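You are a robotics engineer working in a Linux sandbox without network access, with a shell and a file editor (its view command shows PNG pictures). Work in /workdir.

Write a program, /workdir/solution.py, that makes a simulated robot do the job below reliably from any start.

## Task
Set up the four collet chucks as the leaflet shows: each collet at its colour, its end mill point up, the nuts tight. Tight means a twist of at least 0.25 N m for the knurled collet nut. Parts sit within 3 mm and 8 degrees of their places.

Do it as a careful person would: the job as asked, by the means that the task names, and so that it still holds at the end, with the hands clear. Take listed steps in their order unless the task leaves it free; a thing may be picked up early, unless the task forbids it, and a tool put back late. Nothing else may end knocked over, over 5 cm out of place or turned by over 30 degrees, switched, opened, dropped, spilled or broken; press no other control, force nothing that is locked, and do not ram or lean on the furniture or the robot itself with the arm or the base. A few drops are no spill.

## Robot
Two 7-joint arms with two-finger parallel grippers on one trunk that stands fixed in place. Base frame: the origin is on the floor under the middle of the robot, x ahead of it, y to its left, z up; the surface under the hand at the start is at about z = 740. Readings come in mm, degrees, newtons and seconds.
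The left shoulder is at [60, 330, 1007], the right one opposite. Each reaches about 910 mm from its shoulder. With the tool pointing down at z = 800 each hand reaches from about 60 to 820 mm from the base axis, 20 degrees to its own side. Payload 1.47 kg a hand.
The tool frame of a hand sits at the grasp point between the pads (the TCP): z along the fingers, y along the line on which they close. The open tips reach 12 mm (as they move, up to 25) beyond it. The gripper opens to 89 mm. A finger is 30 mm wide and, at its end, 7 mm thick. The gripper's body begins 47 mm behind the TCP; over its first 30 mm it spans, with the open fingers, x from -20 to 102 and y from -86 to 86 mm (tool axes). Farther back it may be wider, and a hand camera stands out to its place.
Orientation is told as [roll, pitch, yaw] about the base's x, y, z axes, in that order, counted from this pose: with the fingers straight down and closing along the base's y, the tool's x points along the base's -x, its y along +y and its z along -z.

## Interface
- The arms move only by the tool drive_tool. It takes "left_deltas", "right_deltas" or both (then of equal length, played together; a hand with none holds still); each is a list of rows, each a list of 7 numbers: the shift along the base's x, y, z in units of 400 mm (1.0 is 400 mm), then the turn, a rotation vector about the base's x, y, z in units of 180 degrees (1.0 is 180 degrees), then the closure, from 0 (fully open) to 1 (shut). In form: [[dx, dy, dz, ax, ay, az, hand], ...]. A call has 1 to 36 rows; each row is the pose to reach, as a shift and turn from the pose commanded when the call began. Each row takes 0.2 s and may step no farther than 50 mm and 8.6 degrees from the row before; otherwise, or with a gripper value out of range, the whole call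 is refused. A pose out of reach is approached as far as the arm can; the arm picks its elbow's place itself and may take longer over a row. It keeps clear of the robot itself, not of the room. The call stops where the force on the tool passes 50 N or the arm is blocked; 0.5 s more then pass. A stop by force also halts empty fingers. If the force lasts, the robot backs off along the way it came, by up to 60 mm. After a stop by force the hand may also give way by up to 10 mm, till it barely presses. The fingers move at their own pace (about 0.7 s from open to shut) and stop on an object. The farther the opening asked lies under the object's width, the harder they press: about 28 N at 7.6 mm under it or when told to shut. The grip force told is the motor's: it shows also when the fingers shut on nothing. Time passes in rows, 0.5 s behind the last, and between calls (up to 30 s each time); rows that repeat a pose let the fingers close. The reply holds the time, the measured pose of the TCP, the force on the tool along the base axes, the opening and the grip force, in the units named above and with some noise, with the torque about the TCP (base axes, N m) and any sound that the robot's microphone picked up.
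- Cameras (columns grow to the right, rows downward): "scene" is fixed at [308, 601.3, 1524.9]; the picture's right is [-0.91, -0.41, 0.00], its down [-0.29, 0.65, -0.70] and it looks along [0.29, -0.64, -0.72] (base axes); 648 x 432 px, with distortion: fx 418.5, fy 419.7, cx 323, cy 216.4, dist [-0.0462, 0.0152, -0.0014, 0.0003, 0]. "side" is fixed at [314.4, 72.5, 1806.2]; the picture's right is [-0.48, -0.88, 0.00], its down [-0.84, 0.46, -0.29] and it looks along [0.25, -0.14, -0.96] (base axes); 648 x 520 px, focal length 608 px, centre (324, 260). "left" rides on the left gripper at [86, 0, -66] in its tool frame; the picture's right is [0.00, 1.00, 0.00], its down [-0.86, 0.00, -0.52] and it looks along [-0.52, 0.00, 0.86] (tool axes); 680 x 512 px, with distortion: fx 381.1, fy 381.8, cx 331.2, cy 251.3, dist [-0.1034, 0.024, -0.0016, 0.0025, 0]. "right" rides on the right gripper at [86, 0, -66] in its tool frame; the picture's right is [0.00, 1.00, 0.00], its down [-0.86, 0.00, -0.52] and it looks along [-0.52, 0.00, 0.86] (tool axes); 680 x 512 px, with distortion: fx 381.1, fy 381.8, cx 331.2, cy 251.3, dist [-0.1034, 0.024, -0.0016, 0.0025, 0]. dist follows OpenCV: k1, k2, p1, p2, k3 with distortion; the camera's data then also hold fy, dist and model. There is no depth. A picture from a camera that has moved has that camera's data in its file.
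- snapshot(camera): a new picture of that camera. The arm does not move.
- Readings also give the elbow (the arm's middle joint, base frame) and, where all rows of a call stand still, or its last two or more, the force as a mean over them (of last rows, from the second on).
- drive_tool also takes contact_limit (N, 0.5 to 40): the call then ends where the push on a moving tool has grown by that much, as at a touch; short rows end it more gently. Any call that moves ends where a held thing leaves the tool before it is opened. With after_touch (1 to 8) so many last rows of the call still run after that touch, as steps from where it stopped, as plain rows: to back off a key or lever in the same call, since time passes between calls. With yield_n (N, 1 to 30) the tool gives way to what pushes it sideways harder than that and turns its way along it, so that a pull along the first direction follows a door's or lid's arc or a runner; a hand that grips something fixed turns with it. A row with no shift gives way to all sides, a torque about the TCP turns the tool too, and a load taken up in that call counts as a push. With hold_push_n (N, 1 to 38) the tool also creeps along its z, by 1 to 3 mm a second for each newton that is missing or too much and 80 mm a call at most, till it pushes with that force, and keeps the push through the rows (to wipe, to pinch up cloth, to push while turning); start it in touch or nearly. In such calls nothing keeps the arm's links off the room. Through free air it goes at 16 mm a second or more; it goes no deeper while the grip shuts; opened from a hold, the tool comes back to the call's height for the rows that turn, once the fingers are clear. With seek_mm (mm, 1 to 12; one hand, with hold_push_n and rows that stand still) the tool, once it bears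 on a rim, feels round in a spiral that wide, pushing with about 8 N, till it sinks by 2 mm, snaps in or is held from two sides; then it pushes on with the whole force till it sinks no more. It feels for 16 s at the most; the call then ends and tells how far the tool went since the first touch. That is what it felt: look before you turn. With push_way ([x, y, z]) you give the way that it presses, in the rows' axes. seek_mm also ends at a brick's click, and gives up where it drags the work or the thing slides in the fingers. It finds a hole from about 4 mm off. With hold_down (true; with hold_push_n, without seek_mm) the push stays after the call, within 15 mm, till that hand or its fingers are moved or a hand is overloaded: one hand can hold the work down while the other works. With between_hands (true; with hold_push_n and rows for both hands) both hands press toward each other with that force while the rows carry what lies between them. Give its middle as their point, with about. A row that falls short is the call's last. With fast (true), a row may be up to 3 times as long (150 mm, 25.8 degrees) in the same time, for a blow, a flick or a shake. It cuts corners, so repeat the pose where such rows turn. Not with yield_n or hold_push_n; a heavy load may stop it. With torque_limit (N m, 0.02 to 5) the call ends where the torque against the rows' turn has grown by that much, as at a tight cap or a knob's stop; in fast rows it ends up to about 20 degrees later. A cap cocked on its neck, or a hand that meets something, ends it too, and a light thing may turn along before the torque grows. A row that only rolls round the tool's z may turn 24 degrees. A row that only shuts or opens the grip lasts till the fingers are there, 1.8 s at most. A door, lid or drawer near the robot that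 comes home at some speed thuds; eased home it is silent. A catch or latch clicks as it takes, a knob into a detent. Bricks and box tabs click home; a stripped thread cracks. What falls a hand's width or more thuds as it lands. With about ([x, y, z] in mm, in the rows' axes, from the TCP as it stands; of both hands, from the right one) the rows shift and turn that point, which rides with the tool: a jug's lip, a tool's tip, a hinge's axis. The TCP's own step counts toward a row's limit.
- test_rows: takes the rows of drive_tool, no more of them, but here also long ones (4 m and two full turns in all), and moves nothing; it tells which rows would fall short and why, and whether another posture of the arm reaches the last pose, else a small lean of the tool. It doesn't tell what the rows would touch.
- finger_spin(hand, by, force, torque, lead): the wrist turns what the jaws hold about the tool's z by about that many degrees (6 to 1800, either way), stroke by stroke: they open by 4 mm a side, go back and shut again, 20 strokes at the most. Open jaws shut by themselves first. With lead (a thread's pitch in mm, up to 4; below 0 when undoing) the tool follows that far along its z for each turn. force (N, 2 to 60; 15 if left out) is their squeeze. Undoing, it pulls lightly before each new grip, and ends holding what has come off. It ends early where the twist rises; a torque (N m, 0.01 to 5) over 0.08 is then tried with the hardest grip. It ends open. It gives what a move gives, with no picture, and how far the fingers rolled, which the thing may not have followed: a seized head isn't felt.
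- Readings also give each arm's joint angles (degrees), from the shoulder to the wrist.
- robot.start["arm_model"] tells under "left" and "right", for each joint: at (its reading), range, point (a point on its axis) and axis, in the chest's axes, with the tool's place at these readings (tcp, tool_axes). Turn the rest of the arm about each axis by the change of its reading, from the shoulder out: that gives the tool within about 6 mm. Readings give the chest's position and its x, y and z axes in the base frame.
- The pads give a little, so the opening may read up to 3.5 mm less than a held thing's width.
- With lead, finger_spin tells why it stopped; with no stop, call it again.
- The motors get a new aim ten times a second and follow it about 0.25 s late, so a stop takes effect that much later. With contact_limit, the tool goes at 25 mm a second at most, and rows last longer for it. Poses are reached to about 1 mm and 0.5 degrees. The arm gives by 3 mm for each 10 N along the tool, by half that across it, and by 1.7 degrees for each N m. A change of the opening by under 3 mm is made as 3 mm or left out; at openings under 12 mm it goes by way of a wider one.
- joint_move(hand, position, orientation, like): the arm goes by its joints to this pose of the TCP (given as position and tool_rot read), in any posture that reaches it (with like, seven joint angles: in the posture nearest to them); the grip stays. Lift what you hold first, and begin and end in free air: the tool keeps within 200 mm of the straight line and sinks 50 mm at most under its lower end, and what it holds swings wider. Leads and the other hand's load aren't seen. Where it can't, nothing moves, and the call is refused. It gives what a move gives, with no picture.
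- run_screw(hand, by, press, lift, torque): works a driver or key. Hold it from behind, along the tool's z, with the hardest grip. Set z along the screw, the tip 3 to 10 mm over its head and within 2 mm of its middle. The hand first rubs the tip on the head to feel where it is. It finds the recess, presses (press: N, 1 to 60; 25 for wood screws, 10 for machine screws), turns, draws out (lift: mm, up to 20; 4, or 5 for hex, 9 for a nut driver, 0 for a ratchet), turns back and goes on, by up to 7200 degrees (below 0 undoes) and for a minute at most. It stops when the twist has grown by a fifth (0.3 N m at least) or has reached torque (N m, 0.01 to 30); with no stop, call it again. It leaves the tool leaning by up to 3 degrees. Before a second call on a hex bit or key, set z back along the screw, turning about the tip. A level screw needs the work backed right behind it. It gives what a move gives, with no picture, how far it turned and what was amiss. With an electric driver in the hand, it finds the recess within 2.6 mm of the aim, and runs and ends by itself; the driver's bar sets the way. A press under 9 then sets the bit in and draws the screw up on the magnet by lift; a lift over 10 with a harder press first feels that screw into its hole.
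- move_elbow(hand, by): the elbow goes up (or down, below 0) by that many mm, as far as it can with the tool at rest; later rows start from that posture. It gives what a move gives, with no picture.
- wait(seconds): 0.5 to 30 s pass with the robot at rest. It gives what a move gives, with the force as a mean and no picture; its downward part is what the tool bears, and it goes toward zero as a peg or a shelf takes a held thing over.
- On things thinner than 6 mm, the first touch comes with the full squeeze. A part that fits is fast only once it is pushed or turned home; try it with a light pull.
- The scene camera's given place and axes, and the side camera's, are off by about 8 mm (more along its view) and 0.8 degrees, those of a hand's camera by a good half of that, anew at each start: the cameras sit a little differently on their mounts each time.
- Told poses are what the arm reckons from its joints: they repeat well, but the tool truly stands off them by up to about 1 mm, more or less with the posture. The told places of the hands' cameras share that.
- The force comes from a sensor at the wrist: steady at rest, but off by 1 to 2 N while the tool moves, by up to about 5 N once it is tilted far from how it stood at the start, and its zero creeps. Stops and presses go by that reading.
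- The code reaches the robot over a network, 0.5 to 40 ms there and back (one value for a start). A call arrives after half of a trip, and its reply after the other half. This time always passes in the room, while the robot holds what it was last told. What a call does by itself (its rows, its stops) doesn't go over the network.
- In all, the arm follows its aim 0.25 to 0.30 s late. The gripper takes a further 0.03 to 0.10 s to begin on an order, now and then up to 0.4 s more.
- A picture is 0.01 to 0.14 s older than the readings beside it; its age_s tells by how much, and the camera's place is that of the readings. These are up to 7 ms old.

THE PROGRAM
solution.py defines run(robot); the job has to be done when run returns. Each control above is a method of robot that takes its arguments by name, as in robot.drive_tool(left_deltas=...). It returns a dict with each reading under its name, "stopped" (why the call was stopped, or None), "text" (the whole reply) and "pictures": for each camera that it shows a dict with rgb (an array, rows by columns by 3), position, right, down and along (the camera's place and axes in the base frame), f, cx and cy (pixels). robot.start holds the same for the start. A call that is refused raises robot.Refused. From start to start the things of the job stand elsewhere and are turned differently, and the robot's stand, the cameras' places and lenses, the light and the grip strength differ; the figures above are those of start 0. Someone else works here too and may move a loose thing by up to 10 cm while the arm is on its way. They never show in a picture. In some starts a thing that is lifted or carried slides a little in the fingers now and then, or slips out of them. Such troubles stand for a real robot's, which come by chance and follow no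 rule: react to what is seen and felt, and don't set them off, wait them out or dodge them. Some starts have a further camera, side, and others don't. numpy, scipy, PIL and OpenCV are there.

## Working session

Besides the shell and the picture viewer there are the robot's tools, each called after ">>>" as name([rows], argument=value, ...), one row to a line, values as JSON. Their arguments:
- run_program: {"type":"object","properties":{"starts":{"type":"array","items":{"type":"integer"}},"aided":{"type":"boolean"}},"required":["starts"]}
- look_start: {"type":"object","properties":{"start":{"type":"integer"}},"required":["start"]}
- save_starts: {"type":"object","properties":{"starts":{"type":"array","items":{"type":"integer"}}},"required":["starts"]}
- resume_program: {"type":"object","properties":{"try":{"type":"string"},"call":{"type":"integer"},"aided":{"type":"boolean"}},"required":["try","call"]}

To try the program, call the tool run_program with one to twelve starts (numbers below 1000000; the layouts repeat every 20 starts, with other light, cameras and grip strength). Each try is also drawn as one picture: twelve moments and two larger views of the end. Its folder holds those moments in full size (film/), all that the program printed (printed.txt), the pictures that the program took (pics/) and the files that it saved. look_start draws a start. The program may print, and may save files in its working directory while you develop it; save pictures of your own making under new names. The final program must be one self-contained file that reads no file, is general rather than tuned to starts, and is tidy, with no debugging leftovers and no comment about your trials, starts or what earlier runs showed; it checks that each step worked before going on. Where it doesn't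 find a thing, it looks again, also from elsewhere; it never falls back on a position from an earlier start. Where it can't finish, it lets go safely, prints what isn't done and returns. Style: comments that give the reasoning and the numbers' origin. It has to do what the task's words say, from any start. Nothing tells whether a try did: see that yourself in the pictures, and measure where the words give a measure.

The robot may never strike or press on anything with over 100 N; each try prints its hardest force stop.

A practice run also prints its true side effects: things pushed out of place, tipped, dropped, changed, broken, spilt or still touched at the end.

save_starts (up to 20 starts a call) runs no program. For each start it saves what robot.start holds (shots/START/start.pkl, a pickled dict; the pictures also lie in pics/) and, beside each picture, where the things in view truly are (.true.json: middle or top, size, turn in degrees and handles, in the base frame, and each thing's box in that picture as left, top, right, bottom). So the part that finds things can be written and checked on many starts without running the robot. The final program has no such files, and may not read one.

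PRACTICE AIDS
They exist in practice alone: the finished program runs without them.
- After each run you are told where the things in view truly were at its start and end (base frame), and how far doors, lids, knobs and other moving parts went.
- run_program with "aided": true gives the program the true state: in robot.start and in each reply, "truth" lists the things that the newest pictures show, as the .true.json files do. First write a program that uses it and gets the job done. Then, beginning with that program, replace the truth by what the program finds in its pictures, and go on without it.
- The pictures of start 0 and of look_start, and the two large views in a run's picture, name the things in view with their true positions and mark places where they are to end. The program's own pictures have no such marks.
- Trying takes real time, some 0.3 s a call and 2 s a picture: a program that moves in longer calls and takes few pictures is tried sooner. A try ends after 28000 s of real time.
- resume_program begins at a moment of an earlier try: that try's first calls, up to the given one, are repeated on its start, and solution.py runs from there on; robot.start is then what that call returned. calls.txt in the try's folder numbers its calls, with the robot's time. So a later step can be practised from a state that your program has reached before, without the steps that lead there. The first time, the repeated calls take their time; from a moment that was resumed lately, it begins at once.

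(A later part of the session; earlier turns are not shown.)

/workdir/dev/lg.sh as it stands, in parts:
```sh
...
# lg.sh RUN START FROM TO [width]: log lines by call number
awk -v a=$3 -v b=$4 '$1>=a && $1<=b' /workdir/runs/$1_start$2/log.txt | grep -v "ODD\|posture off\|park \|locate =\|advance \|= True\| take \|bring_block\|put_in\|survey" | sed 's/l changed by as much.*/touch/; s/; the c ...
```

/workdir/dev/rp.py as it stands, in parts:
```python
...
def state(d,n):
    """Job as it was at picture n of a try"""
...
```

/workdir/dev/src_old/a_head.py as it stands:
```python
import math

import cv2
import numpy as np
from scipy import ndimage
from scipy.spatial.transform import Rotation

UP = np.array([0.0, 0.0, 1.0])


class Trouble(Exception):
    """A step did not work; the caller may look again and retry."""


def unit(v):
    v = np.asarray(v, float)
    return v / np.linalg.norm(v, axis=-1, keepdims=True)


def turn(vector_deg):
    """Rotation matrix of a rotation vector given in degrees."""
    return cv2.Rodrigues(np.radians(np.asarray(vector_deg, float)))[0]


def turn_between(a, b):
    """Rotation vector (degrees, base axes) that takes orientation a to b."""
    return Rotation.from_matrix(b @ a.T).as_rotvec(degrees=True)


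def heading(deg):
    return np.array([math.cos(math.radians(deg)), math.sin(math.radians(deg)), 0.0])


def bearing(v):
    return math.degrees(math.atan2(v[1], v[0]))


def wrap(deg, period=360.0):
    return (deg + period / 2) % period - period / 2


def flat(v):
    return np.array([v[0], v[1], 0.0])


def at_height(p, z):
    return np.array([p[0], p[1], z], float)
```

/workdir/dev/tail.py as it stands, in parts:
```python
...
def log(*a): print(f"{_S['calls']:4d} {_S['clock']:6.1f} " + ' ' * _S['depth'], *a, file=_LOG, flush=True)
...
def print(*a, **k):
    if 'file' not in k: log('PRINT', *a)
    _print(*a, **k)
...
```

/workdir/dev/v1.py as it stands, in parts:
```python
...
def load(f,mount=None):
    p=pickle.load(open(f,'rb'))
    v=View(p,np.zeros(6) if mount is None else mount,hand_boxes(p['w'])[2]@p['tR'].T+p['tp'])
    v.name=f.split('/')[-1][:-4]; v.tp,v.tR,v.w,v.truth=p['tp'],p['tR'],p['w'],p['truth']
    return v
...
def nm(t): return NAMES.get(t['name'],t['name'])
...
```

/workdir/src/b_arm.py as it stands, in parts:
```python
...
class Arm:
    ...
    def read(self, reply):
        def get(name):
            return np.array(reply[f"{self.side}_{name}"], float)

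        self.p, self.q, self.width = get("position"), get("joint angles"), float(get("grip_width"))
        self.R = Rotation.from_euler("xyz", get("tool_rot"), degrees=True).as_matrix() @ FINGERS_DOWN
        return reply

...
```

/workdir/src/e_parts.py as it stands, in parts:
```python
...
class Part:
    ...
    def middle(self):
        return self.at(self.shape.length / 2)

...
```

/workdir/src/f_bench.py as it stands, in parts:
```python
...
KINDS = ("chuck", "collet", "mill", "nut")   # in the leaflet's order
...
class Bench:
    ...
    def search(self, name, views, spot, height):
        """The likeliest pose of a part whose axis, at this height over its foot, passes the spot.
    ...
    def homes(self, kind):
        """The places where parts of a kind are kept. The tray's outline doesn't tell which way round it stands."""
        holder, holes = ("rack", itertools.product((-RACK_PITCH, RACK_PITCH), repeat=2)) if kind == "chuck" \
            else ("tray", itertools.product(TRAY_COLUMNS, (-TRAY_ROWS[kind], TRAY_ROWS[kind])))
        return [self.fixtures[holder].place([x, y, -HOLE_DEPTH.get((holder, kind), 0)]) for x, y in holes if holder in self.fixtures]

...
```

```bash
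cd /workdir && grep -n "PRINT" runs/019_start115/log.txt | head -2 | cut -c1-100; n=$(grep -n "PRINT" runs/019_start115/log.txt | sed -n 2p | cut -d: -f1); sed -n "$((n-14)),${n}p" runs/019_start115/log.txt | grep -v ODD | sed 's/l changed by as much.*/touch/; s/; the commanded pose.*//; s/  */ /g; s/\[ /[/g; s/= None //' | cut -c1-210; echo; echo seeks:; grep -h "seek_mm" runs/01[5689]*/log.txt | wc -l;  grep -h -B3 "seek_mm" runs/01[5689]*/log.txt | grep check_hold | sed 's/.*G(//; s/ foot.*err/ /; s/  */ /g' | sort | tr '\n' ';' | cut -c1-1800
```

```text
222: 299  504.4  PRINT mill for the red socket: the mill doesn't go into the red socket; looking aga
320: 455  740.9  PRINT mill for the blue socket: the mill isn't seen in the blue socket; looking aga
 441 716.1 = False 
 441 716.1 lower left 3 [c1.6 [668.1 225.8 922.9] z[2 -4 -9] q[2 18 0 100 34 51 -78]]
 442 716.1 check_hold G(blue mill foot[-50.3 0. 68.3] ax[38.2 0. -42.7] o32) err[-3.3 5.7 2.8] T13 
 442 716.1 track = 0.97 block[668.2 115.5 88.4] 
 444 719.1 drive_tool {'contact_limit': 3.0} [668.0, 226.9, 945.6] F [1.7, 0.0, 0.6] M [-0.13, 0.09, -0.12] w 12.0 touch
 445 729.1 drive_tool {'hold_push_n': 5, 'seek_mm': 4} [675.5, 219.6, 895.6] F [0.2, -0.3, 5.6] M [-0.15, 0.19, -0.13] w 12.0 None 
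 445 729.1 = True 
 447 731.7 let_go = <blue mill [680.2 210.7 853.1] t3 s0.00> 
 447 731.7 confirm left <blue mill [680.2 210.7 853.1] t3 s0.00> 3 0
 448 731.7 track = 0.98 block[668.4 115.4 88.3] 
 455 740.9 track = 0.89 block[667.7 115.2 88.3] 
 455 740.9 height_seen mark -0.01 err[-107.1 -6.8 132.7] T90 
 455 740.9 PRINT mill for the blue socket: the mill isn't seen in the blue socket; looking again

seeks:
61
blue mill [ 0.6 -1.1 0. ] T0 ;blue mill [ 1.4 -0.9 0.3] T0 ;blue mill [-0.2 0.9 -0.2] T0 ;blue mill [-0.4 -0.8 -0.3] T0 ;blue mill [-1. 0.4 -0.4] T0 ;blue mill [-3.1 4.7 4.7] T0 ;blue mill [-3.3 5.7 2.8] T13 ;chuck [ 0.9 1.3 -1.8] T0 ;green collet [ 0.1 -0.1 0.5] T0 ;green mill [ 0.3 -0.3 0.4] T0 ;green mill [ 1.3 -1.9 0.2] T0 ;green mill [-0.1 0.5 0. ] T0 ;green mill [-0.6 -0.4 -0.4] T0 ;green mill [-0.7 -0.3 1.1] T0 ;green mill [-1.5 -1.8 -3.7] T0 ;red mill [ -0.6 -1.5 -10.3] T7 ;red mill [ -1.1 -1.4 -11. ] T7 ;red mill [ 0.1 -0.2 -3. ] T0 ;red mill [ 0.2 0.2 -2.8] T6 ;red mill [ 0.3 -0.3 -4.6] T0 ;red mill [ 0.4 -0.3 -3.6] T8 ;red mill [ 0.7 -0. -3.3] T0 ;red mill [ 0.7 -0.2 -3.9] T8 ;red mill [ 0.8 -0.1 -2.5] T5 ;red mill [ 0.9 -0.3 -3.4] T5 ;red mill [ 5.2 1. -2.6] T0 ;red mill [-0.3 -0.1 -3.3] T0 ;red mill [-0.3 0.1 -1.3] T0 ;red mill [-0.4 -0.5 -4. ] T0 ;red mill [-0.4 -1.6 -5. ] T0 ;red mill [-0.9 -1. -9.7] T0 ;red mill [-0.9 0.6 -4.5] T0 ;red mill [-1.1 -0.6 -1.4] T0 ;red mill [-1.2 0.8 -1.6] T0 ;red mill [-2.1 1.2 -5.1] T7 ;red mill [-6.6 -1. -0.6] T0 ;red mill [1. 0.7 0.5] T0 ;red mill [1.9 0.2 0.3] T0 ;yellow collet [ 1.1 8.3 -2.5] T26 ;yellow collet [ 1.8 7.9 -2.9] T25 ;yellow collet [2. 8.1 1.5] T3 ;yellow mill [ 0.7 -1.2 1.6] T1 ;yellow mill [-0.1 -0.8 -6.4] T0 ;yellow mill [-0.2 0. -0.5] T0 ;yellow mill [-1.3 1.6 -1.3] T0 ;yellow mill [0. 0.1 0.4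] T0 ;yellow mill [2.1 1.7 2.1] T7 ;
```

```bash
cd /workdir && python3 - <<'E'
import glob,re,numpy as np
np.set_printoptions(precision=1,suppress=True)
for f in sorted(glob.glob('runs/01[5689]*/log.txt')):
    L=[l for l in open(f) if 'ODD' not in l]
    for i,l in enumerate(L):
        if 'seek_mm' in l:
            P=lambda l:np.array(eval(re.search(r'\} (\[[^\]]*\])',l).group(1)))
            ch=[x for x in L[i-4:i] if 'check_hold' in x][0]; lo=[x for x in L[i-5:i] if ' lower ' in x][0]
            pz=float(re.search(r'\[c[\d.]+ \[([^\]]*)\]',lo).group(1).split()[2])
            e=ch[ch.index('err'):].split('cpu')[0].strip() if 'err' in ch else ''; F=re.search(r'F (\[[^\]]*\])',l).group(1)
            print(f[5:-8].replace('start',''),re.search(r'G\((.*?) foot',ch).group(1),re.sub(r' +',' ',e),'touch %.0f'%(P(L[i-1])[2]-pz),'moved',P(l)-P(L[i-1]),'t%.0f'%(float(l.split()[1])-float(L[i-1].split()[1])),'None' if 'None' in l else l.split(': ')[-1][:14],L[i+1].split()[-1])
E
```

```text
015_1 red mill err[-0.3 0.1 -1.3] T0 touch 33 moved [ -0.5  -0.6 -33.1] t5 it sank and be True
015_1 yellow mill err[0. 0.1 0.4] T0 touch 32 moved [  3.   -2.1 -32.7] t19 None True
015_1 green mill err[-0.6 -0.4 -0.4] T0 touch 34 moved [  0.7  -1.2 -34. ] t5 it sank and be True
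015_3 red mill err[-1.1 -0.6 -1.4] T0 touch 33 moved [  0.2   0.  -33.6] t5 it sank and be True
015_3 yellow mill err[-0.2 0. -0.5] T0 touch 32 moved [  1.8  -1.5 -33.6] t20 None True
016_11 yellow mill err[-0.8 -0. -2.2] T0 touch 34 moved [ -1.6  -2.1 -34.4] t7 it sank and be True
016_11 blue mill err[ 2.8 2.6 -9. ] T0 touch 34 moved [  4.    0.9 -34.4] t12 it sank and be True
016_11 nut err[-1.7 5.1 -2.9] T2 touch 51 moved [0.4 0.7 0. ] t17 None cpu1.7
016_11 nut err[-2.1 4.9 -3. ] T0 touch 50 moved [ 1.5 -0.2 -0.1] t17 None cpu1.4
016_11 nut err[-4.1 9.9 -5.9] T1 touch 52 moved [ 0.7 -0.1  0.1] t17 None cpu1.3
016_12 green mill err[-2.8 -0. -6.9] T0 touch 34 moved [ -2.8   1.5 -34. ] t6 it sank and be True
016_13 red mill err[-0.8 -1.1 -1.9] T0 touch 33 moved [ -0.1  -0.2 -33.5] t6 it sank and be True
016_18 red mill err[-2. -4. -8.1] T0 touch 34 moved [ -2.7  -3.  -34. ] t10 it sank and be True
016_18 green mill err[-0.2 -1. 0.2] T0 touch 34 moved [ -2.8   0.7 -34. ] t7 it sank and be True
016_19 blue mill err[-1.5 -0.3 -0.5] T0 touch 34 moved [ -1.8   1.8 -33.9] t7 it sank and be True
016_4 red mill err[ 0.6 -0.8 -0.1] T0 touch 13 moved [  0.4   1.8 -12.6] t18 None True
016_4 green mill err[-2.2 0.5 -6.7] T1 touch 34 moved [ -4.2   0.7 -33.8] t9 it sank and be True
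016_6 yellow mill err[-0.8 -0.2 -0. ] T0 touch 33 moved [ -0.7  -0.1 -33.2] t4 it sank and be True
016_7 red mill err[-0.4 -0.5 -5.7] T0 touch 34 moved [ -0.8  -1.7 -34.2] t6 it sank and be True
018_15 blue mill err[-0.4 -0.8 -0.3] T0 touch 34 moved [ -1.1  -2.2 -34.1] t7 it sank and be True
018_15 red mill err[ 5.2 1. -2.6] T0 touch 38 moved [ -5.7 -11.7 -32.9] t16 it sank and be True
018_18 red mill err[-1.2 0.8 -1.6] T0 touch 33 moved [ -1.4   3.3 -33. ] t20 None True
018_18 blue mill err[-0.2 0.9 -0.2] T0 touch 32 moved [ -0.9   2.7 -34.5] t20 None True
018_19 red mill err[-0.4 -1.6 -5. ] T0 touch 34 moved [ -0.7  -1.7 -34. ] t6 it sank and be True
018_2 chuck err[ 0.9 1.3 -1.8] T0 touch 82 moved [-1.   0.3 -0.2] t17 None False
018_4 red mill err[-0.4 -0.5 -4. ] T0 touch 33 moved [  0.7   0.9 -33.1] t19 None True
018_4 yellow mill err[-1.3 1.6 -1.3] T0 touch 34 moved [ -0.6   1.8 -34. ] t8 it sank and be True
018_4 green mill err[-0.1 0.5 0. ] T0 touch 34 moved [  1.4   0.6 -34.1] t5 it sank and be True
018_4 blue mill err[-1. 0.4 -0.4] T0 touch 33 moved [  0.5  -0.2 -33.5] t5 it sank and be True
018_6 yellow collet err[2. 8.1 1.5] T3 touch 30 moved [-4.8  6.7 -0.8] t14 None False
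018_6 yellow collet err[ 1.1 8.3 -2.5] T26 touch 29 moved [ 2.2  5.1 -2.9] t17 None False
018_6 yellow collet err[ 1.8 7.9 -2.9] T25 touch 29 moved [ 2.2  2.6 -1.5] t17 None False
018_6 green mill err[-0.7 -0.3 1.1] T0 touch 34 moved [ -1.8   2.  -33.9] t6 it sank and be True
019_100 red mill err[ 0.1 -0.2 -3. ] T0 touch 33 moved [-1.2  0.1 -6.6] t4 it sank and be False
019_100 red mill err[ 0.8 -0.1 -2.5] T5 touch 33 moved [-2.6  0.9 -6.6] t4 it sank and be False
019_100 red mill err[ 0.2 0.2 -2.8] T6 touch 33 moved [  1.3  -0.5 -33.4] t19 it sank and be True
019_102 red mill err[1. 0.7 0.5] T0 touch 34 moved [  1.6   1.  -34. ] t6 it sank and be True
019_102 green mill err[ 1.3 -1.9 0.2] T0 touch 33 moved [  2.6   1.7 -33.4] t20 None True
019_105 red mill err[-0.3 -0.1 -3.3] T0 touch 33 moved [-1.2 -1.  -8.5] t4 it sank and be False
019_105 red mill err[ 0.9 -0.3 -3.4] T5 touch 33 moved [ -0.1  -0.6 -33.1] t6 it sank and be True
019_105 blue mill err[ 0.6 -1.1 0. ] T0 touch 34 moved [  0.8  -1.  -33.8] t7 it sank and be True
019_108 red mill err[ 0.7 -0. -3.3] T0 touch 34 moved [-3.9  0.7 -7.4] t7 it sank and be False
019_108 red mill err[ 0.4 -0.3 -3.6] T8 touch 33 moved [-4.3 -1.2 -6.6] t17 None False
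019_108 red mill err[ 0.7 -0.2 -3.9] T8 touch 32 moved [-3.4  0.1 -7.4] t13 it sank and be False
019_109 yellow mill err[2.1 1.7 2.1] T7 touch 23 moved [  1.2   3.6 -24.5] t20 None True
019_109 blue mill err[ 1.4 -0.9 0.3] T0 touch 34 moved [  1.8  -2.2 -36.3] t20 None True
019_112 red mill err[ 0.3 -0.3 -4.6] T0 touch 34 moved [ -1.7   0.  -34.1] t12 it sank and be True
019_114 red mill err[-6.6 -1. -0.6] T0 touch 12 moved [  5.   -0.9 -13.2] t4 it sank and be True
019_114 yellow mill err[-0.1 -0.8 -6.4] T0 touch 33 moved [  1.1  -0.8 -34.2] t20 it sank and be True
019_114 green mill err[-1.5 -1.8 -3.7] T0 touch 34 moved [ -3.2   0.8 -34. ] t7 it sank and be True
019_115 red mill err[-0.9 -1. -9.7] T0 touch 33 moved [-4.1  2.  -9.7] t8 it sank and be False
019_115 red mill err[ -0.6 -1.5 -10.3] T7 touch 33 moved [-3.8  3.6 -9.9] t8 it sank and be False
019_115 red mill err[ -1.1 -1.4 -11. ] T7 touch 33 moved [ -4.    2.8 -11.4] t8 it sank and be False
019_115 blue mill err[-3.1 4.7 4.7] T0 touch 32 moved [-1.4 -1.5 -9.5] t5 it sank and be False
019_115 blue mill err[-3.3 5.7 2.8] T13 touch 23 moved [  7.5  -7.3 -50. ] t10 None True
019_116 green collet err[ 0.1 -0.1 0.5] T0 touch 30 moved [  1.4   0.  -26.4] t7 it sank and be True
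019_116 red mill err[-0.9 0.6 -4.5] T0 touch 34 moved [-4.9  2.3 -6.8] t9 it sank and be False
019_116 red mill err[-2.1 1.2 -5.1] T7 touch 33 moved [ -3.8   1.6 -33.9] t9 it sank and be True
019_116 green mill err[ 0.3 -0.3 0.4] T0 touch 34 moved [  1.7  -1.5 -34. ] t8 it sank and be True
019_117 red mill err[1.9 0.2 0.3] T0 touch 34 moved [  2.4  -0.3 -34.3] t8 it sank and be True
019_117 yellow mill err[ 0.7 -1.2 1.6] T1 touch 34 moved [ -1.6   1.4 -36.2] t20 None True
```

```bash
cd /workdir && cat > dev/home1.py <<'E'
exec(open('/workdir/dev/rp.py').read())
np.set_printoptions(precision=1,suppress=True,linewidth=200)
R={k:[] for k in KINDS}
for d in sorted(glob.glob('runs/019_*')):
    T={}; 
    for n in range(60):
        p=pickle.load(open(f'{d}/v{n:03d}.pk','rb'))
        if len(p['parts'])>=15: break
        for t in p['truth']: T[(nm(t),*np.round(np.array(t['centre'])/5))]=t
    J,B,a,p=state(d,n); out=[]
    for q in B.parts:
        H=B.homes(q.shape.kind); h=min(H,key=lambda h:np.linalg.norm(h-q.foot))
        c=[t for t in T.values() if nm(t)==q.name and np.linalg.norm(np.array(t['centre'])-q.middle())<10]
        if c and np.linalg.norm(h-q.foot)<6:
            t=np.array(c[0]['centre'])[:2]; R[q.shape.kind].append((*(q.foot[:2]-t),*(h[:2]-t)))
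            if q.shape.kind=='mill': out.append(f"{q.foot[:2]-t}/{h[:2]-t}")
    print(d[5:],*out)
for k,v in R.items():
    v=np.array(v); print(k,len(v),'slide rms',np.sqrt((v[:,:2]**2).mean(0)),'max',np.abs(v[:,:2]).max(),'home rms',np.sqrt((v[:,2:]**2).mean(0)),'max',np.abs(v[:,2:]).max(),'mean',v.mean(0))
E
python3 dev/home1.py | sed 's/  */ /g; s/\[ /[/g'
```

```text
019_start100 [-0.4 -0. ]/[-0.3 0.6] [-0. -0.4]/[-0.3 0.6] [-0.4 -0.3]/[-0.3 0.6] [-0.1 -0.3]/[-0.3 0.6]
019_start102 [-0.5 -0.7]/[-0.6 -0.5] [-0.3 -1. ]/[-0.7 -0.5] [-0.4 -1. ]/[-0.7 -0.5] [-0.8 -1.1]/[-0.6 -0.5]
019_start105 [-0.5 -0. ]/[-0.7 1. ] [-0.7 -0.3]/[-0.8 1. ] [-0.7 -0.5]/[-0.8 1. ] [-0.8 -0.4]/[-0.7 1. ]
019_start108 [-0.3 -0.2]/[-0.4 0.3] [-0.1 0.2]/[-0.6 0.3] [0.9 -0.1]/[0.2 0.3] [0.5 -0.7]/[-0.1 0.3]
019_start109 [0.4 0.6]/[0.6 0.6] [0.4 -0.6]/[0.2 0.6] [0.2 -0.2]/[0.5 0.6] [0.4 -0.3]/[0.3 0.6]
019_start112 [0.2 -0.4]/[0.5 -0.2] [0.3 -0.4]/[0.3 -0.2] [0.4 -0.3]/[0.4 -0.2] [0.5 -0.3]/[0.4 -0.2]
019_start114 [-0.5 -0.7]/[-0.1 -0.1] [0.4 -0.5]/[0.3 0.5] [-0.1 -1.5]/[0. -0.3] [0.1 -1.1]/[0.1 -0.4]
019_start115 [-0.9 -0.9]/[-0.7 -0.9] [-0.2 -1.6]/[-0.5 -0.9] [-0.7 -1.5]/[-0.6 -0.9] [-0.3 -1.3]/[-0.5 -0.9]
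019_start116 [-0.3 0.5]/[-0.5 0.5] [-0. -0.]/[-0.3 0.5] [-0.3 0.2]/[-0.5 0.5] [-0.3 0.1]/[-0.4 0.5]
019_start117 [0.3 0.4]/[0.1 0.5] [0.5 0.2]/[0.4 0.5] [0.4 -0. ]/[0.3 0.5] [0.1 -0.5]/[0.2 0.5]
chuck 32 slide rms [0.5 0.6] max 1.2903806688974555 home rms [0.8 0.8] max 1.6541444446042703 mean [0.1 -0.5 -0.1 -0.7]
collet 32 slide rms [0.4 0.6] max 1.494901251326496 home rms [0.5 0.6] max 0.9884495801373419 mean [-0.1 -0.4 -0.2 0.2]
mill 40 slide rms [0.5 0.7] max 1.553626737196538 home rms [0.5 0.6] max 1.0367328694364915 mean [-0.1 -0.4 -0.2 0.2]
nut 16 slide rms [1.6 0.7] max 6.175030818461892 home rms [2.4 0.8] max 9.512148621163988 mean [-0.2 -0.5 -0.7 0.2]
```

```bash
cd /workdir && python3 - <<'E'
import glob,re,numpy as np,pickle
np.set_printoptions(precision=1,suppress=True,linewidth=220)
for d in sorted(glob.glob('runs/019*')):
    P=None
    for n in range(60):
        p=pickle.load(open(f'{d}/v{n:03d}.pk','rb'))
        if len(p['parts'])>=15: P=p['fixtures']; break
    out={k:[] for k in P}
    for l in open(d+'/log.txt'):
        if 'PRINT' in l or 'drag' in l: break
        m=re.search(r'track = ([\d.]+) (\w+)\[([^\]]*)\]',l)
        if m: out[m.group(2)].append(np.array(m.group(3).split(),float)-P[m.group(2)])
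    print(d[5:],*[f"{k[0]}:{len(v)} rms{np.sqrt((np.array(v)**2).mean(0))} max{np.abs(v).max(0)}" for k,v in out.items() if v])
E
grep "track.*tray\|take right" runs/019_start114/log.txt | head -12 | cut -c1-110 | sed 's/  */ /g'
```

```text
019_start100 b:28 rms[0.3 0.3 0.1] max[0.6 0.7 0.2] t:8 rms[0.3 0.9 0.1] max[0.5 1.4 0.1] r:3 rms[1.1 0.6 0.1] max[1.9 0.7 0.1]
019_start102
019_start105 b:43 rms[0.3 0.3 0.1] max[0.6 0.7 0.1] t:9 rms[0.5 1.1 0.1] max[0.7 1.4 0.1] r:3 rms[0.8 1.2 0. ] max[1.2 1.3 0. ]
019_start108 b:22 rms[0.5 0.4 0.1] max[1.  0.8 0.1] t:5 rms[0.6 0.8 0.1] max[1.1 1.4 0.1] r:3 rms[1.5 0.6 0. ] max[1.8 0.8 0.1]
019_start109 b:46 rms[0.5 0.6 0.1] max[1.4 1.4 0.2] t:10 rms[0.7 1.  0. ] max[2.1 1.7 0.1] r:3 rms[1.  0.8 0.1] max[1.5 1.  0.1]
019_start112 b:20 rms[0.8 0.4 0.1] max[1.4 0.8 0.1] t:3 rms[0.9 0.4 0. ] max[1.4 0.5 0. ] r:3 rms[1.3 0.5 0.1] max[1.8 0.9 0.1]
019_start114 b:22 rms[0.5 0.6 0.1] max[0.9 1.  0.1] t:4 rms[0.4 1.6 0.1] max[0.8 2.2 0.1] r:4 rms[0.9 0.4 0.1] max[1.4 0.5 0.1]
019_start115 b:23 rms[0.3 0.3 0.1] max[0.9 0.5 0.2] t:4 rms[0.2 0.7 0. ] max[0.4 0.9 0.1] r:3 rms[1.6 0.3 0. ] max[2.2 0.4 0. ]
019_start116 b:46 rms[0.3 0.4 0.1] max[0.6 0.8 0.1] t:9 rms[0.3 0.3 0.1] max[0.5 0.5 0.1] r:3 rms[1.  0.4 0.1] max[1.3 0.7 0.1]
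019_start117 b:32 rms[0.4 0.3 0.1] max[0.8 0.8 0.1] t:10 rms[0.4 1.  0.1] max[0.9 2.2 0.1] r:4 rms[0.7 0.7 0.1] max[0.8 1.2 0.1]
 156 249.0 take right [c0.5 [620.1 -59.8 854.7] z[ 0 0 -10] q[26 33 0 82 0 65 67]] G(chuck foot[ 0. 
 177 292.7 take right [c4.3 [ 632.4 -240.1 795.4] z[ 1 -2 -10] q[ 13 25 0 106 -20 45 83]] G(red col
 181 304.7 track = 0.81 tray[ 629.9 -276.9 86.6] 
 204 338.3 take right [c5.1 [ 724.8 -452.3 786.4] z[ 0 0 -10] q[ 7 53 -30 65 26 68 -56]] G(yellow 
 221 361.6 take right [c0.5 [ 638.2 -176.5 792.4] z[ 0 0 -10] q[15 32 0 94 0 54 56]] G(green collet f
 224 366.6 track = 0.81 tray[ 630.2 -276.7 86.6] 
 237 383.2 take right [c0.4 [ 630.1 -311.8 792.4] z[ 0 0 -10] q[ 2 27 0 102 0 51 58]] G(blue co
 240 387.4 track = 0.74 tray[ 629.4 -277.8 86.6] 
 253 404.7 take right [c0.9 [ 686.7 -314.4 808.7] z[ 2 -2 -10] q[ 4 29 0 99 -16 42 57]] G(red mil
 256 416.1 track = 0.88 tray[ 630.1 -277.1 86.6] 
 443 694.3 take right [c15.7 [ 601.7 -425. 761.9] z[ 0 0 -10] q[-10 26 0 109 0 45 -96]] G(red mi
 494 757.5 take right [c0.5 [ 698.3 -178.7 811.8] z[ 0 0 -10] q[13 43 0 73 0 64 55]] G(yellow mill fo
```

```bash
cd /workdir && show(){ n=$(grep -n "PRINT" runs/019_start$1/log.txt | sed -n $2p | cut -d: -f1); echo "== $1"; sed -n "$((n-$3)),$((n+$4))p" runs/019_start$1/log.txt | grep -v "ODD\|locate\|track" | sed 's/l changed by as much.*/touch/; s/; the commanded pose.*//; s/  */ /g; s/\[ /[/g; s/= None //' | cut -c1-${5:-200}; }; show 100 1 5 8 260; show 108 2 9 0; show 108 3 5 8 300; show 108 4 22 45; show 112 1 8 4
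```

```text
== 100
 327 508.8 plan <nut [521.5 -178.6 767. ] t0 s0.84!> 0
 327 508.8 = (right [c2.0 [521.5 -178.6 785.7] z[0 0 -10] q[18 13 0 123 0 43 60]] G(nut foot[0. 0. 29.7] ax[0. 0. -57.3] o62)) cpu2.0
 327 508.8 take right [c2.0 [521.5 -178.6 785.7] z[0 0 -10] q[18 13 0 123 0 43 60]] G(nut foot[0. 0. 29.7] ax[0. 0. -57.3] o62)
 330 515.0 lastlook 0.07 [0.5 1.3 0. ] err[0.5 69. 0. ] T0
 330 515.0 PRINT nut for the red socket: the nut isn't where it was; looking again
 330 515.0 survey 0
 338 522.9 posture off [20. -0. -20. 0. 1. -0. -1.] [-9. 1. 0. 131. -0. 18. 0.]
 347 532.0 park right
 360 546.9 posture off [18. 0. -18. -0. 1. 0. -1.] [-9. 1. 0. 130. 0. 18. 0.]
 362 549.1 posture off [22. -0. -23. 0. 1. -1. -1.] [-15. 1. 0. 126. -35. 32. 63.]
== 108
 342 552.6 take_stock <nut [614.2 -419.4 751. ] t0 s0.88> <nut [547.3 -225.6 767. ] t0 s0.87> <nut [568.9 -290.4 767. ] t0 s0.86> <red mill [818.8 123.9 743. ] t90 s0.54> | weakest 0.36 missing {} cpu
 342 552.6 bring_block stretch 614 moved [0.1 -0.1 0. ] 
 342 552.6 advance mill 0
 342 552.6 inspect <red mill [818.8 123.9 743. ] t90 s0.54>
 342 552.6 park right
 352 573.4 take_stock <nut [614.2 -419.4 751. ] t0 s0.88> <nut [547.3 -225.6 767. ] t0 s0.87> <nut [568.9 -290.4 767. ] t0 s0.86> <red mill [813.2 97. 752.9] t78 s0.47> | weakest 0.36 missing {} cpu1.
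 352 573.4 advance mill 0
 352 573.4 plan <red mill [813.2 97. 752.9] t78 s0.47!> 0
 352 573.4 plan <red mill [813.2 97. 752.9] t78 s0.47!> None
 352 573.4 PRINT mill for the red socket: no hand gets at the red mill; looking again
== 108
 548 1157.8 advance nut 2
 548 1157.8 plan <nut [614.5 -419.5 751. ] t0 s0.72!> 2
 548 1157.8 = (right [c6.1 [611.5 -419.7 769.8] z[3 0 -10] q[46 39 -60 117 60 41 -54]] G(nut foot[-4.8 0. 29.5] ax[14.8 0. -55.3] o62)) cpu3.6
 548 1157.8 take right [c6.1 [611.5 -419.7 769.8] z[3 0 -10] q[46 39 -60 117 60 41 -54]] G(nut foot[-4.8 0. 29.5] ax[14.8 0. -55.3] o62)
 552 1167.0 lastlook 0.03 [-4.5 2. 0. ] err[41. -127.6 -16. ] T0
 552 1167.0 PRINT nut for the green socket: the nut isn't where it was; looking again
 552 1167.0 survey 0
 563 1178.3 posture off [24. -0. -24. 0. -1. 0. 0.] [6. -1. 0. 135. -75. 51. 111.]
 572 1187.1 park right
 584 1202.4 posture off [19. 0. -18. -0. 0. 0. -0.] [-9. 1. 0. 131. 0. 18. -0.]
 591 1208.0 take_stock <nut [569.2 -290.2 767. ] t0 s0.88> <nut [553.3 -404.2 751. ] t0 s0.84> | weakest 9.00 missing {} cpu1.6
== 108
 652 1420.8 close_on w41.6 off[-0.2 0. 0.1] 
 653 1422.0 put_in right 3
 656 1427.5 lower right 3 [c1.6 [653.8 187.6 881.1] z[4 3 -9] q[42 47 0 61 -7 43 13]]
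 657 1427.5 check_hold G(nut foot[-10.6 -0. 29.8] ax[28.7 0. -49.6] o62) err[67.5 21.4 83.7] T0 
 659 1432.7 drive_tool {'contact_limit': 4.0} [653.4, 186.9, 885.5] F [-1.2, -0.4, 1.3] M [0.06, -0.1, -0.01] w 41.6 touch
 659 1432.7 = True 
 661 1434.6 let_go = <nut [658.4 190.2 865.4] t0 s0.00> 
 661 1434.6 confirm right <nut [658.4 190.2 865.4] t0 s0.00> 3 4.00
 662 1434.6 height_seen = 3.92 mark 0.52 err[67.3 21. 3.9] T0 
 662 1434.6 advance nut 3
 662 1434.6 tighten 3
 662 1434.6 park right
 672 1450.4 close_on w41.6 off[-0.1 0.4 -0.4] 
 673 1517.2 finger_spin {'by': 1800} [657.6, 191.1, 877.3] F [-0.7, 0.9, 0.7] M [-0.13, -0.12, -0.01] w 62.5 None 1120.0 [-13. 38. 35. 86. -23. 64. -160.]
 674 1587.2 finger_spin {'by': 1800} [658.8, 190.9, 877.8] F [-0.7, 0.7, 0.7] M [-0.1, -0.12, -0.02] w 63.2 it turns too hard, or the strokes slip, at about 0.48 N m 675.0 [-9. 36. 29. 86. -19. 63. -1
 676 1588.2 height_seen = -0.03 mark 0.51 err[66.3 21.4 -0. ] T0 
 680 1597.9 close_on w41.6 off[-0.6 -0.1 -0.1] 
 681 1672.0 finger_spin {'by': -1400} [657.8, 190.7, 884.9] F [-1.0, 0.2, 0.3] M [-0.02, -0.16, -0.01] w 62.5 None -841.0 [31. 34. -23. 86. 14. 62. 158.]
 683 1673.7 PRINT nut for the blue socket: the blue nut didn't come down tight; looking again
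 683 1673.7 survey 0
 693 1686.0 posture off [19. 0. -19. -0. 1. 0. -0.] [-9. 1. 0. 131. 0. 18. -0.]
 700 1691.5 park left
 715 1708.0 posture off [25. -0. -25. -0. -0. 0. -0.] [6. -1. 0. 135. -75. 51. 111.]
 724 1716.9 take_stock | weakest 0.00 missing {} 
 724 1716.9 bring_block stretch 614 moved [-0.3 -0.2 -0.1] 
 724 1716.9 advance nut 3
 724 1716.9 plan <nut [657.3 190.4 861. ] t0 s0.00!> 3
 724 1716.9 = (left [c1.3 [657.3 190.4 879.6] z[0 0 -10] q[13 30 0 83 0 68 -13]] G(nut foot[0. 0. 29.7] ax[0. 0. -57.3] o62)) 
 724 1716.9 take left [c1.3 [657.3 190.4 879.6] z[0 0 -10] q[13 30 0 83 0 68 -13]] G(nut foot[0. 0. 29.7] ax[0. 0. -57.3] o62)
 724 1716.9 park right
 730 1726.2 lastlook 0.37 [-1.3 1.2 0. ] err[65.3 22.9 -0. ] T0
 733 1731.0 close_on w40.9 off[0.3 -0.2 -0.1] 
 734 1733.0 put_in left 3
 737 1736.1 lower left 3 [c0.0 [658.3 190.3 879.5] z[0 0 -10] q[13 29 0 78 0 73 -14]]
 738 1736.1 check_hold G(nut foot[-0.4 -0. 29.5] ax[0. 0. -57.3] o62) err[67.2 21.8 84.6] T0 
 740 1741.4 drive_tool {'contact_limit': 4.0} [657.6, 191.2, 879.7] F [-1.5, 1.1, -4.9] M [0.02, -0.13, -0.02] w 40.3 touch
 740 1741.4 = True 
 742 1744.3 let_go = <nut [657.3 191.4 861.2] t0 s0.00> 
 742 1744.3 confirm left <nut [657.3 191.4 861.2] t0 s0.00> 3 4.00
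 743 1744.3 height_seen = 3.69 mark 0.43 err[67. 21.4 3.7] T0 
 743 1744.3 advance nut 3
 743 1744.3 tighten 3
 749 1754.0 close_on w41.6 off[0.1 0. -0.8] 
 750 1824.7 finger_spin {'by': 1800} [658.1, 190.9, 876.1] F [-0.4, 0.5, 0.5] M [-0.05, -0.06, -0.01] w 62.5 None 1120.0 [-14. 37. 35. 87. -23. 63. -161.]
 751 1885.1 finger_spin {'by': 1800} [656.8, 190.2, 877.4] F [-0.8, 0.7, -0.1] M [-0.08, -0.13, -0.02] w 63.2 None 720.0 [-13. 37. 34. 87. -22. 63. -159.]
 752 1945.3 finger_spin {'by': 1800} [657.5, 189.6, 877.4] F [-1.0, 0.5, 0.1] M [-0.07, -0.15, -0.01] w 62.8 None 720.0 [-13. 37. 34. 87. -22. 63. -158.]
 753 1984.5 finger_spin {'by': 1800} [657.8, 191.3, 877.5] F [-0.8, 0.7, 0.4] M [-0.09, -0.12, -0.01] w 62.5 the twist at the wrist rose to the torque asked for 182.0 [5. 32. 10. 88. -5. 59. -29.]
 755 1985.6 height_seen = 1.43 mark 0.38 err[67.3 21.5 1.4] T0 
 755 1985.6 park left
 758 1990.4 PRINT The red chuck is set up.
 758 1990.4 PRINT The yellow chuck is set up.
 758 1990.4 PRINT The green chuck is set up.
 758 1990.4 PRINT The blue chuck is set up.
 758 1990.4 END real 4127 cpu 118 MB 343 pictures 188
== 112
 279 453.1 plan <blue collet [636.1 -264.3 763. ] t0 s1.04!> 3
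 279 453.1 = (right [c3.6 [634.3 -261.5 795.4] z[1 -2 -10] q[11 25 0 107 -20 44 81]] G(blue collet foot[-9.6 -0. 48.6] ax[14.8 0. -55.3] o45.4)) cpu3.7
 279 453.1 take right [c3.6 [634.3 -261.5 795.4] z[1 -2 -10] q[11 25 0 107 -20 44 81]] G(blue collet foot[-9.6 -0. 48.6] ax[14.8 0. -55.3] o45.4)
 279 453.1 park left
 284 463.6 lastlook 0.76 [-0.3 0.6 0. ] err[0.7 -0.1 0. ] T0
 287 468.4 close_on w25.2 off[-0.1 -0.4 0.3] 
 288 469.8 put_in right 3
 288 469.8 PRINT collet for the blue socket: the right arm can't bring the collet to its socket; looking again
 288 469.8 set_down right
 291 476.4 drive_tool {'contact_limit': 4.0} [363.5, -64.9, 789.9] F [-0.6, -0.1, 0.0] M [0.04, -0.14, 0.01] w 25.2 touch
 293 479.1 let_go = <blue collet [365. -67.7 757.2] t0 s0.00> 
 293 479.1 survey 0
```

```bash
cd /workdir && wc -l src/* && cat src/a_head.py src/b_arm.py
```

```text
    69 src/a_head.py
   171 src/b_arm.py
   158 src/c_view.py
   132 src/d_things.py
   235 src/e_parts.py
   285 src/f_bench.py
   342 src/g_plan.py
   508 src/h_job.py
  1900 total
import itertools
import math
from collections import Counter, namedtuple
from functools import cached_property, lru_cache

import cv2
import numpy as np
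from scipy import ndimage
from scipy.spatial.transform import Rotation

AHEAD, LEFT, UP = np.eye(3)


class Trouble(Exception):
    """A step did not work; the caller may look again and retry."""


class Misfit(Trouble):
    """The jaws shut on something other than what the pictures promised."""


def unit(v):
    v = np.asarray(v, float)
    return v / np.linalg.norm(v, axis=-1, keepdims=True)


def turn(vector_deg):
    """Rotation matrix of a rotation vector given in degrees."""
    return cv2.Rodrigues(np.radians(np.asarray(vector_deg, float)))[0]


def turn_between(a, b):
    """Rotation vector (degrees, base axes) that takes orientation a to b."""
    return np.degrees(cv2.Rodrigues(b @ a.T)[0].ravel())


def heading(deg):
    return np.array([math.cos(math.radians(deg)), math.sin(math.radians(deg)), 0.0])


def bearing(v):
    return math.degrees(math.atan2(v[1], v[0]))


def wrap(deg, period=360.0):
    return (deg + period / 2) % period - period / 2


def flat(v):
    return np.array([v[0], v[1], 0.0])


def at_height(p, z):
    return np.array([p[0], p[1], z], float)


def ramp(x, low, high):
    return np.clip((x - low) / (high - low), 0, 1)


def box_corners(low, high):
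    return np.array(list(itertools.product(*zip(low, high))), float)


def frames_about(axis, toward):
    """Rows: the direction across each axis that is nearest to toward, the other one across, and the axis."""
    toward = toward + 1e-6 * np.array([1, 2, 3])   # never quite along the axis
    first = unit(toward - np.sum(toward * axis, axis=-1, keepdims=True) * axis)
    return np.stack([first, np.cross(axis, first), axis], axis=-2)

# ---------------------------------------------------------------- the arms

FINGERS_DOWN = np.diag([-1.0, 1.0, -1.0])
FULL_OPENING = 89.0
CAMERA_PLACE = np.array([86.0, 0.0, -66.0])                                         # in the tool frame
CAMERA_AXES = np.array([[0, 1, 0], [-0.857, 0, -0.515], [-0.515, 0, 0.857]]).T      # right, down, along
LINK_RADIUS = 48.0


def tool_axes(yaw, lean=0.0):
    """Fingers down, turned by yaw; a lean above 0 lifts the camera's side."""
    return turn(UP * yaw) @ turn(LEFT * lean) @ FINGERS_DOWN


def tip_reach(opening):
    """How far the tips stand beyond the TCP: 12 mm open, 25 mm at most, on a 55 mm link."""
    return math.sqrt(55.0 ** 2 - (opening / 2 - 9.0) ** 2) - 30.0


@lru_cache(maxsize=None)
def hand_boxes(opening):
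    """The hand as boxes in its tool frame, measured in pictures of it: low corners, high corners, all corners."""
    tip, half = tip_reach(opening), opening / 2
    boxes = [((-26, -50, -150), (26, 50, -44)),      # palm
             ((-40, -40, -200), (40, 40, -75)),      # motor and wrist
             ((-58, -25, -118), (-30, 25, -80)),     # plug
             ((38, -22, -126), (110, 22, -62))]      # camera
    for low, high in (((-15, half, tip - 24), (15, half + 8, tip)),             # finger tip
                      ((-15, half, tip - 62), (15, half + 15, tip - 24)),       # finger
                      ((-19, half - 8, -85), (19, half + 42, tip - 58))):       # knuckle
        boxes += [(low, high), ((low[0], -high[1], low[2]), (high[0], -low[1], high[2]))]
    return *np.array(boxes).transpose(1, 0, 2), np.array([box_corners(*box) for box in boxes])


class Arm:
    def __init__(self, robot, side):
        self.robot, self.side = robot, side
        model = robot.start["arm_model"][side]
        chest = np.array(robot.start["chest position"], float)
        self.model_angles, self.limits = np.array(model["at"], float), np.array(model["range"], float)
        self.points, self.axes = np.array(model["point"], float) + chest, unit(model["axis"])
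        self.model_tcp = np.array(model["tcp"], float) + chest
        self.model_tool = Rotation.from_matrix(np.array(model["tool_axes"], float).T).as_matrix()
        self.shoulder = self.points[0]
        self.rest = at_height(self.shoulder + 240 * AHEAD, 1320)   # where its hand waits: so high that the other arm passes underneath
        self.sense = float(np.sign(self.axes[0][2]))   # the two arms count their lengthwise joints opposite ways
        self.mount = np.zeros(6)                       # how far its camera sits off the told place: shift and turn
        self.caution = 0.0                             # added to its links' clearance once they have met something
        self.grasp = None
        self.read(robot.start)
        self.aim_p, self.aim_R, self.opening = self.p, self.R, FULL_OPENING

    def read(self, reply):
        def get(name):
            return np.array(reply[f"{self.side}_{name}"], float)

        self.p, self.q, self.width = get("position"), get("joint angles"), float(get("grip_width"))
        self.R = Rotation.from_euler("xyz", get("tool_rot"), degrees=True).as_matrix() @ FINGERS_DOWN
        return reply

    def forward(self, q):
        """TCP, tool axes, and each joint's point and axis at the joint angles q."""
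        R, t = np.eye(3), np.zeros(3)
        points, axes = [], []
        for point, axis, change in zip(self.points, self.axes, q - self.model_angles):
            points.append(R @ point + t)
            axes.append(R @ axis)
            R = R @ turn(axis * change)
            t = points[-1] - R @ point
        return R @ self.model_tcp + t, R @ self.model_tool, np.array(points), np.array(axes)

    def links(self, q):
        """Middles of spheres round the elbow, which bulges to the right, the forearm and the wrist."""
        _, _, points, axes = self.forward(q)
        return np.array([points[3], points[3] - 90 * axes[3], (points[3] + points[5]) / 2,
                         points[5] - 57 * axes[5], points[5] + 22 * axes[5]])

    def posture(self, p, R, seed):
        """Joint angles for a pose, found from a seed whose third joint stays; None if they aren't well within range."""
        q, free = np.array(seed, float), [0, 1, 3, 4, 5, 6]
        for _ in range(20):
            at, axes_now, points, axes = self.forward(q)
            error = np.r_[p - at, 200 * np.radians(turn_between(axes_now, R))]   # 200 mm a radian weighs a turn like a shift
            if np.linalg.norm(error) < 1.0:
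                q = wrap(q)
                # The elbow is straight at 23 degrees, and the wrist's axes line up at 0.
                usable = np.all((q > self.limits[:, 0] + 8) & (q < self.limits[:, 1] - 8)) and q[3] > 40 and abs(q[5]) > 15
                return q if usable else None
            J = np.c_[np.cross(axes, at - points), 200 * axes][free].T
            step = np.degrees(np.linalg.solve(J.T @ J + 100 * np.eye(6), J.T @ error))
            q[free] += step * min(1.0, 40 / np.abs(step).max())
        return None

    def postures(self, p, R):
        """Postures for a pose: with the elbow straight up, then swung to either side."""
        # The wrist lies 247 mm behind the TCP and 76 mm off the tool's axis, 645 mm from the shoulder at the most.
        behind = p - 247 * R[:, 2] - self.shoulder
        along = behind @ R[:, 2]
        if math.hypot(along, math.sqrt(behind @ behind - along ** 2) - 76) > 645:
            return
        for swivel in (0, -30, 30, -60, 60):
            seed = np.array([self.sense * bearing(behind) - 0.8 * swivel, 15, swivel, 100, 0, 65, 0], float)
            start = self.forward(seed)[1]
            seed[6] = self.sense * turn_between(start, R) @ start[:, 2]
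            q = self.posture(p, R, seed)
            if q is not None:
                yield q

    def drive(self, poses, opening=None, **options):
        """Play (position, axes) poses as rows, keeping track of the commanded pose. Tells why it stopped, if it did."""
        if opening is not None:
            self.opening = opening
        for first in range(0, len(poses), 36):
            batch = poses[first:first + 36]
            rows = [[*((p - self.aim_p) / 400), *(turn_between(self.aim_R, R) / 180), 1 - self.opening / FULL_OPENING] for p, R in batch]
            stop = self.read(self.robot.drive_tool(**{f"{self.side}_deltas": rows}, **options))["stopped"]
            self.aim_p, self.aim_R = (self.p, self.R) if stop or "hold_push_n" in options else batch[-1]
            if stop:
                return self.mind(stop)
        return None

    def mind(self, stop):
        if stop and "left the tool" in stop:
            self.grasp = None
            raise Trouble(f"the part slipped out of the {self.side} hand")
        return stop

    def line(self, p=None, R=None, step=30.0, angle=8.0):
        """Poses along a straight line from the commanded pose."""
        shift = np.zeros(3) if p is None else p - self.aim_p
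        swing = np.zeros(3) if R is None else turn_between(self.aim_R, R)
        n = max(1, math.ceil(np.linalg.norm(shift) / step), math.ceil(np.linalg.norm(swing) / angle))
        return [(self.aim_p + shift * i / n, turn(swing * i / n) @ self.aim_R) for i in range(1, n + 1)]

    def move(self, p=None, R=None, opening=None, step=30.0):
        """A straight move through free air, which has to arrive."""
        stop = self.drive(self.line(p, R, step), opening)
        gap, twist = self.p - self.aim_p, turn_between(self.aim_R, self.R)
        # What is left between the measured and the commanded pose goes into the books; scatter counts only half.
        self.aim_p = self.aim_p + gap * (0.5 if np.linalg.norm(gap) < 1.5 else 1.0)
        self.aim_R = turn(twist * (0.5 if np.linalg.norm(twist) < 0.8 else 1.0)) @ self.aim_R
        if stop or np.linalg.norm(gap) > 12:
            raise Trouble(f"the {self.side} hand didn't arrive: {stop or 'out of reach'}")

    def feel(self, p, limit):
        """Go slowly toward p until something pushes back with the limit (N). True if something did."""
        return bool(self.drive(self.line(p, step=5.0), contact_limit=limit))

    def grip(self, opening):
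        self.drive([(self.aim_p, self.aim_R)], opening)

    def swing(self, q, retreat=True):
        """Go straight in joint angles, in stretches short enough for the tool to stay near a straight line.
        An arm that meets something goes back the way it came."""
        came_from, count = self.q, math.ceil(max(np.abs(q - self.q)[:6].max(), 1) / 50)
        for like in np.linspace(self.q, q, count + 1)[1:]:
            p, R, _, _ = self.forward(like)
            orientation = Rotation.from_matrix(R @ FINGERS_DOWN).as_euler("xyz", degrees=True)
            stop = self.read(self.robot.joint_move(hand=self.side, position=list(p), orientation=list(orientation), like=list(like)))["stopped"]
            self.aim_p, self.aim_R = self.p, self.R
            if self.mind(stop):
                if retreat:
                    self.caution += 15
                    self.swing(came_from, retreat=False)
                raise Trouble(f"the {self.side} arm was stopped: {stop}")

    def spin(self, **options):
        reply = self.read(self.robot.finger_spin(hand=self.side, **options))
        self.aim_p, self.aim_R, self.opening = self.p, self.R, min(self.width, FULL_OPENING)
        return reply
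```

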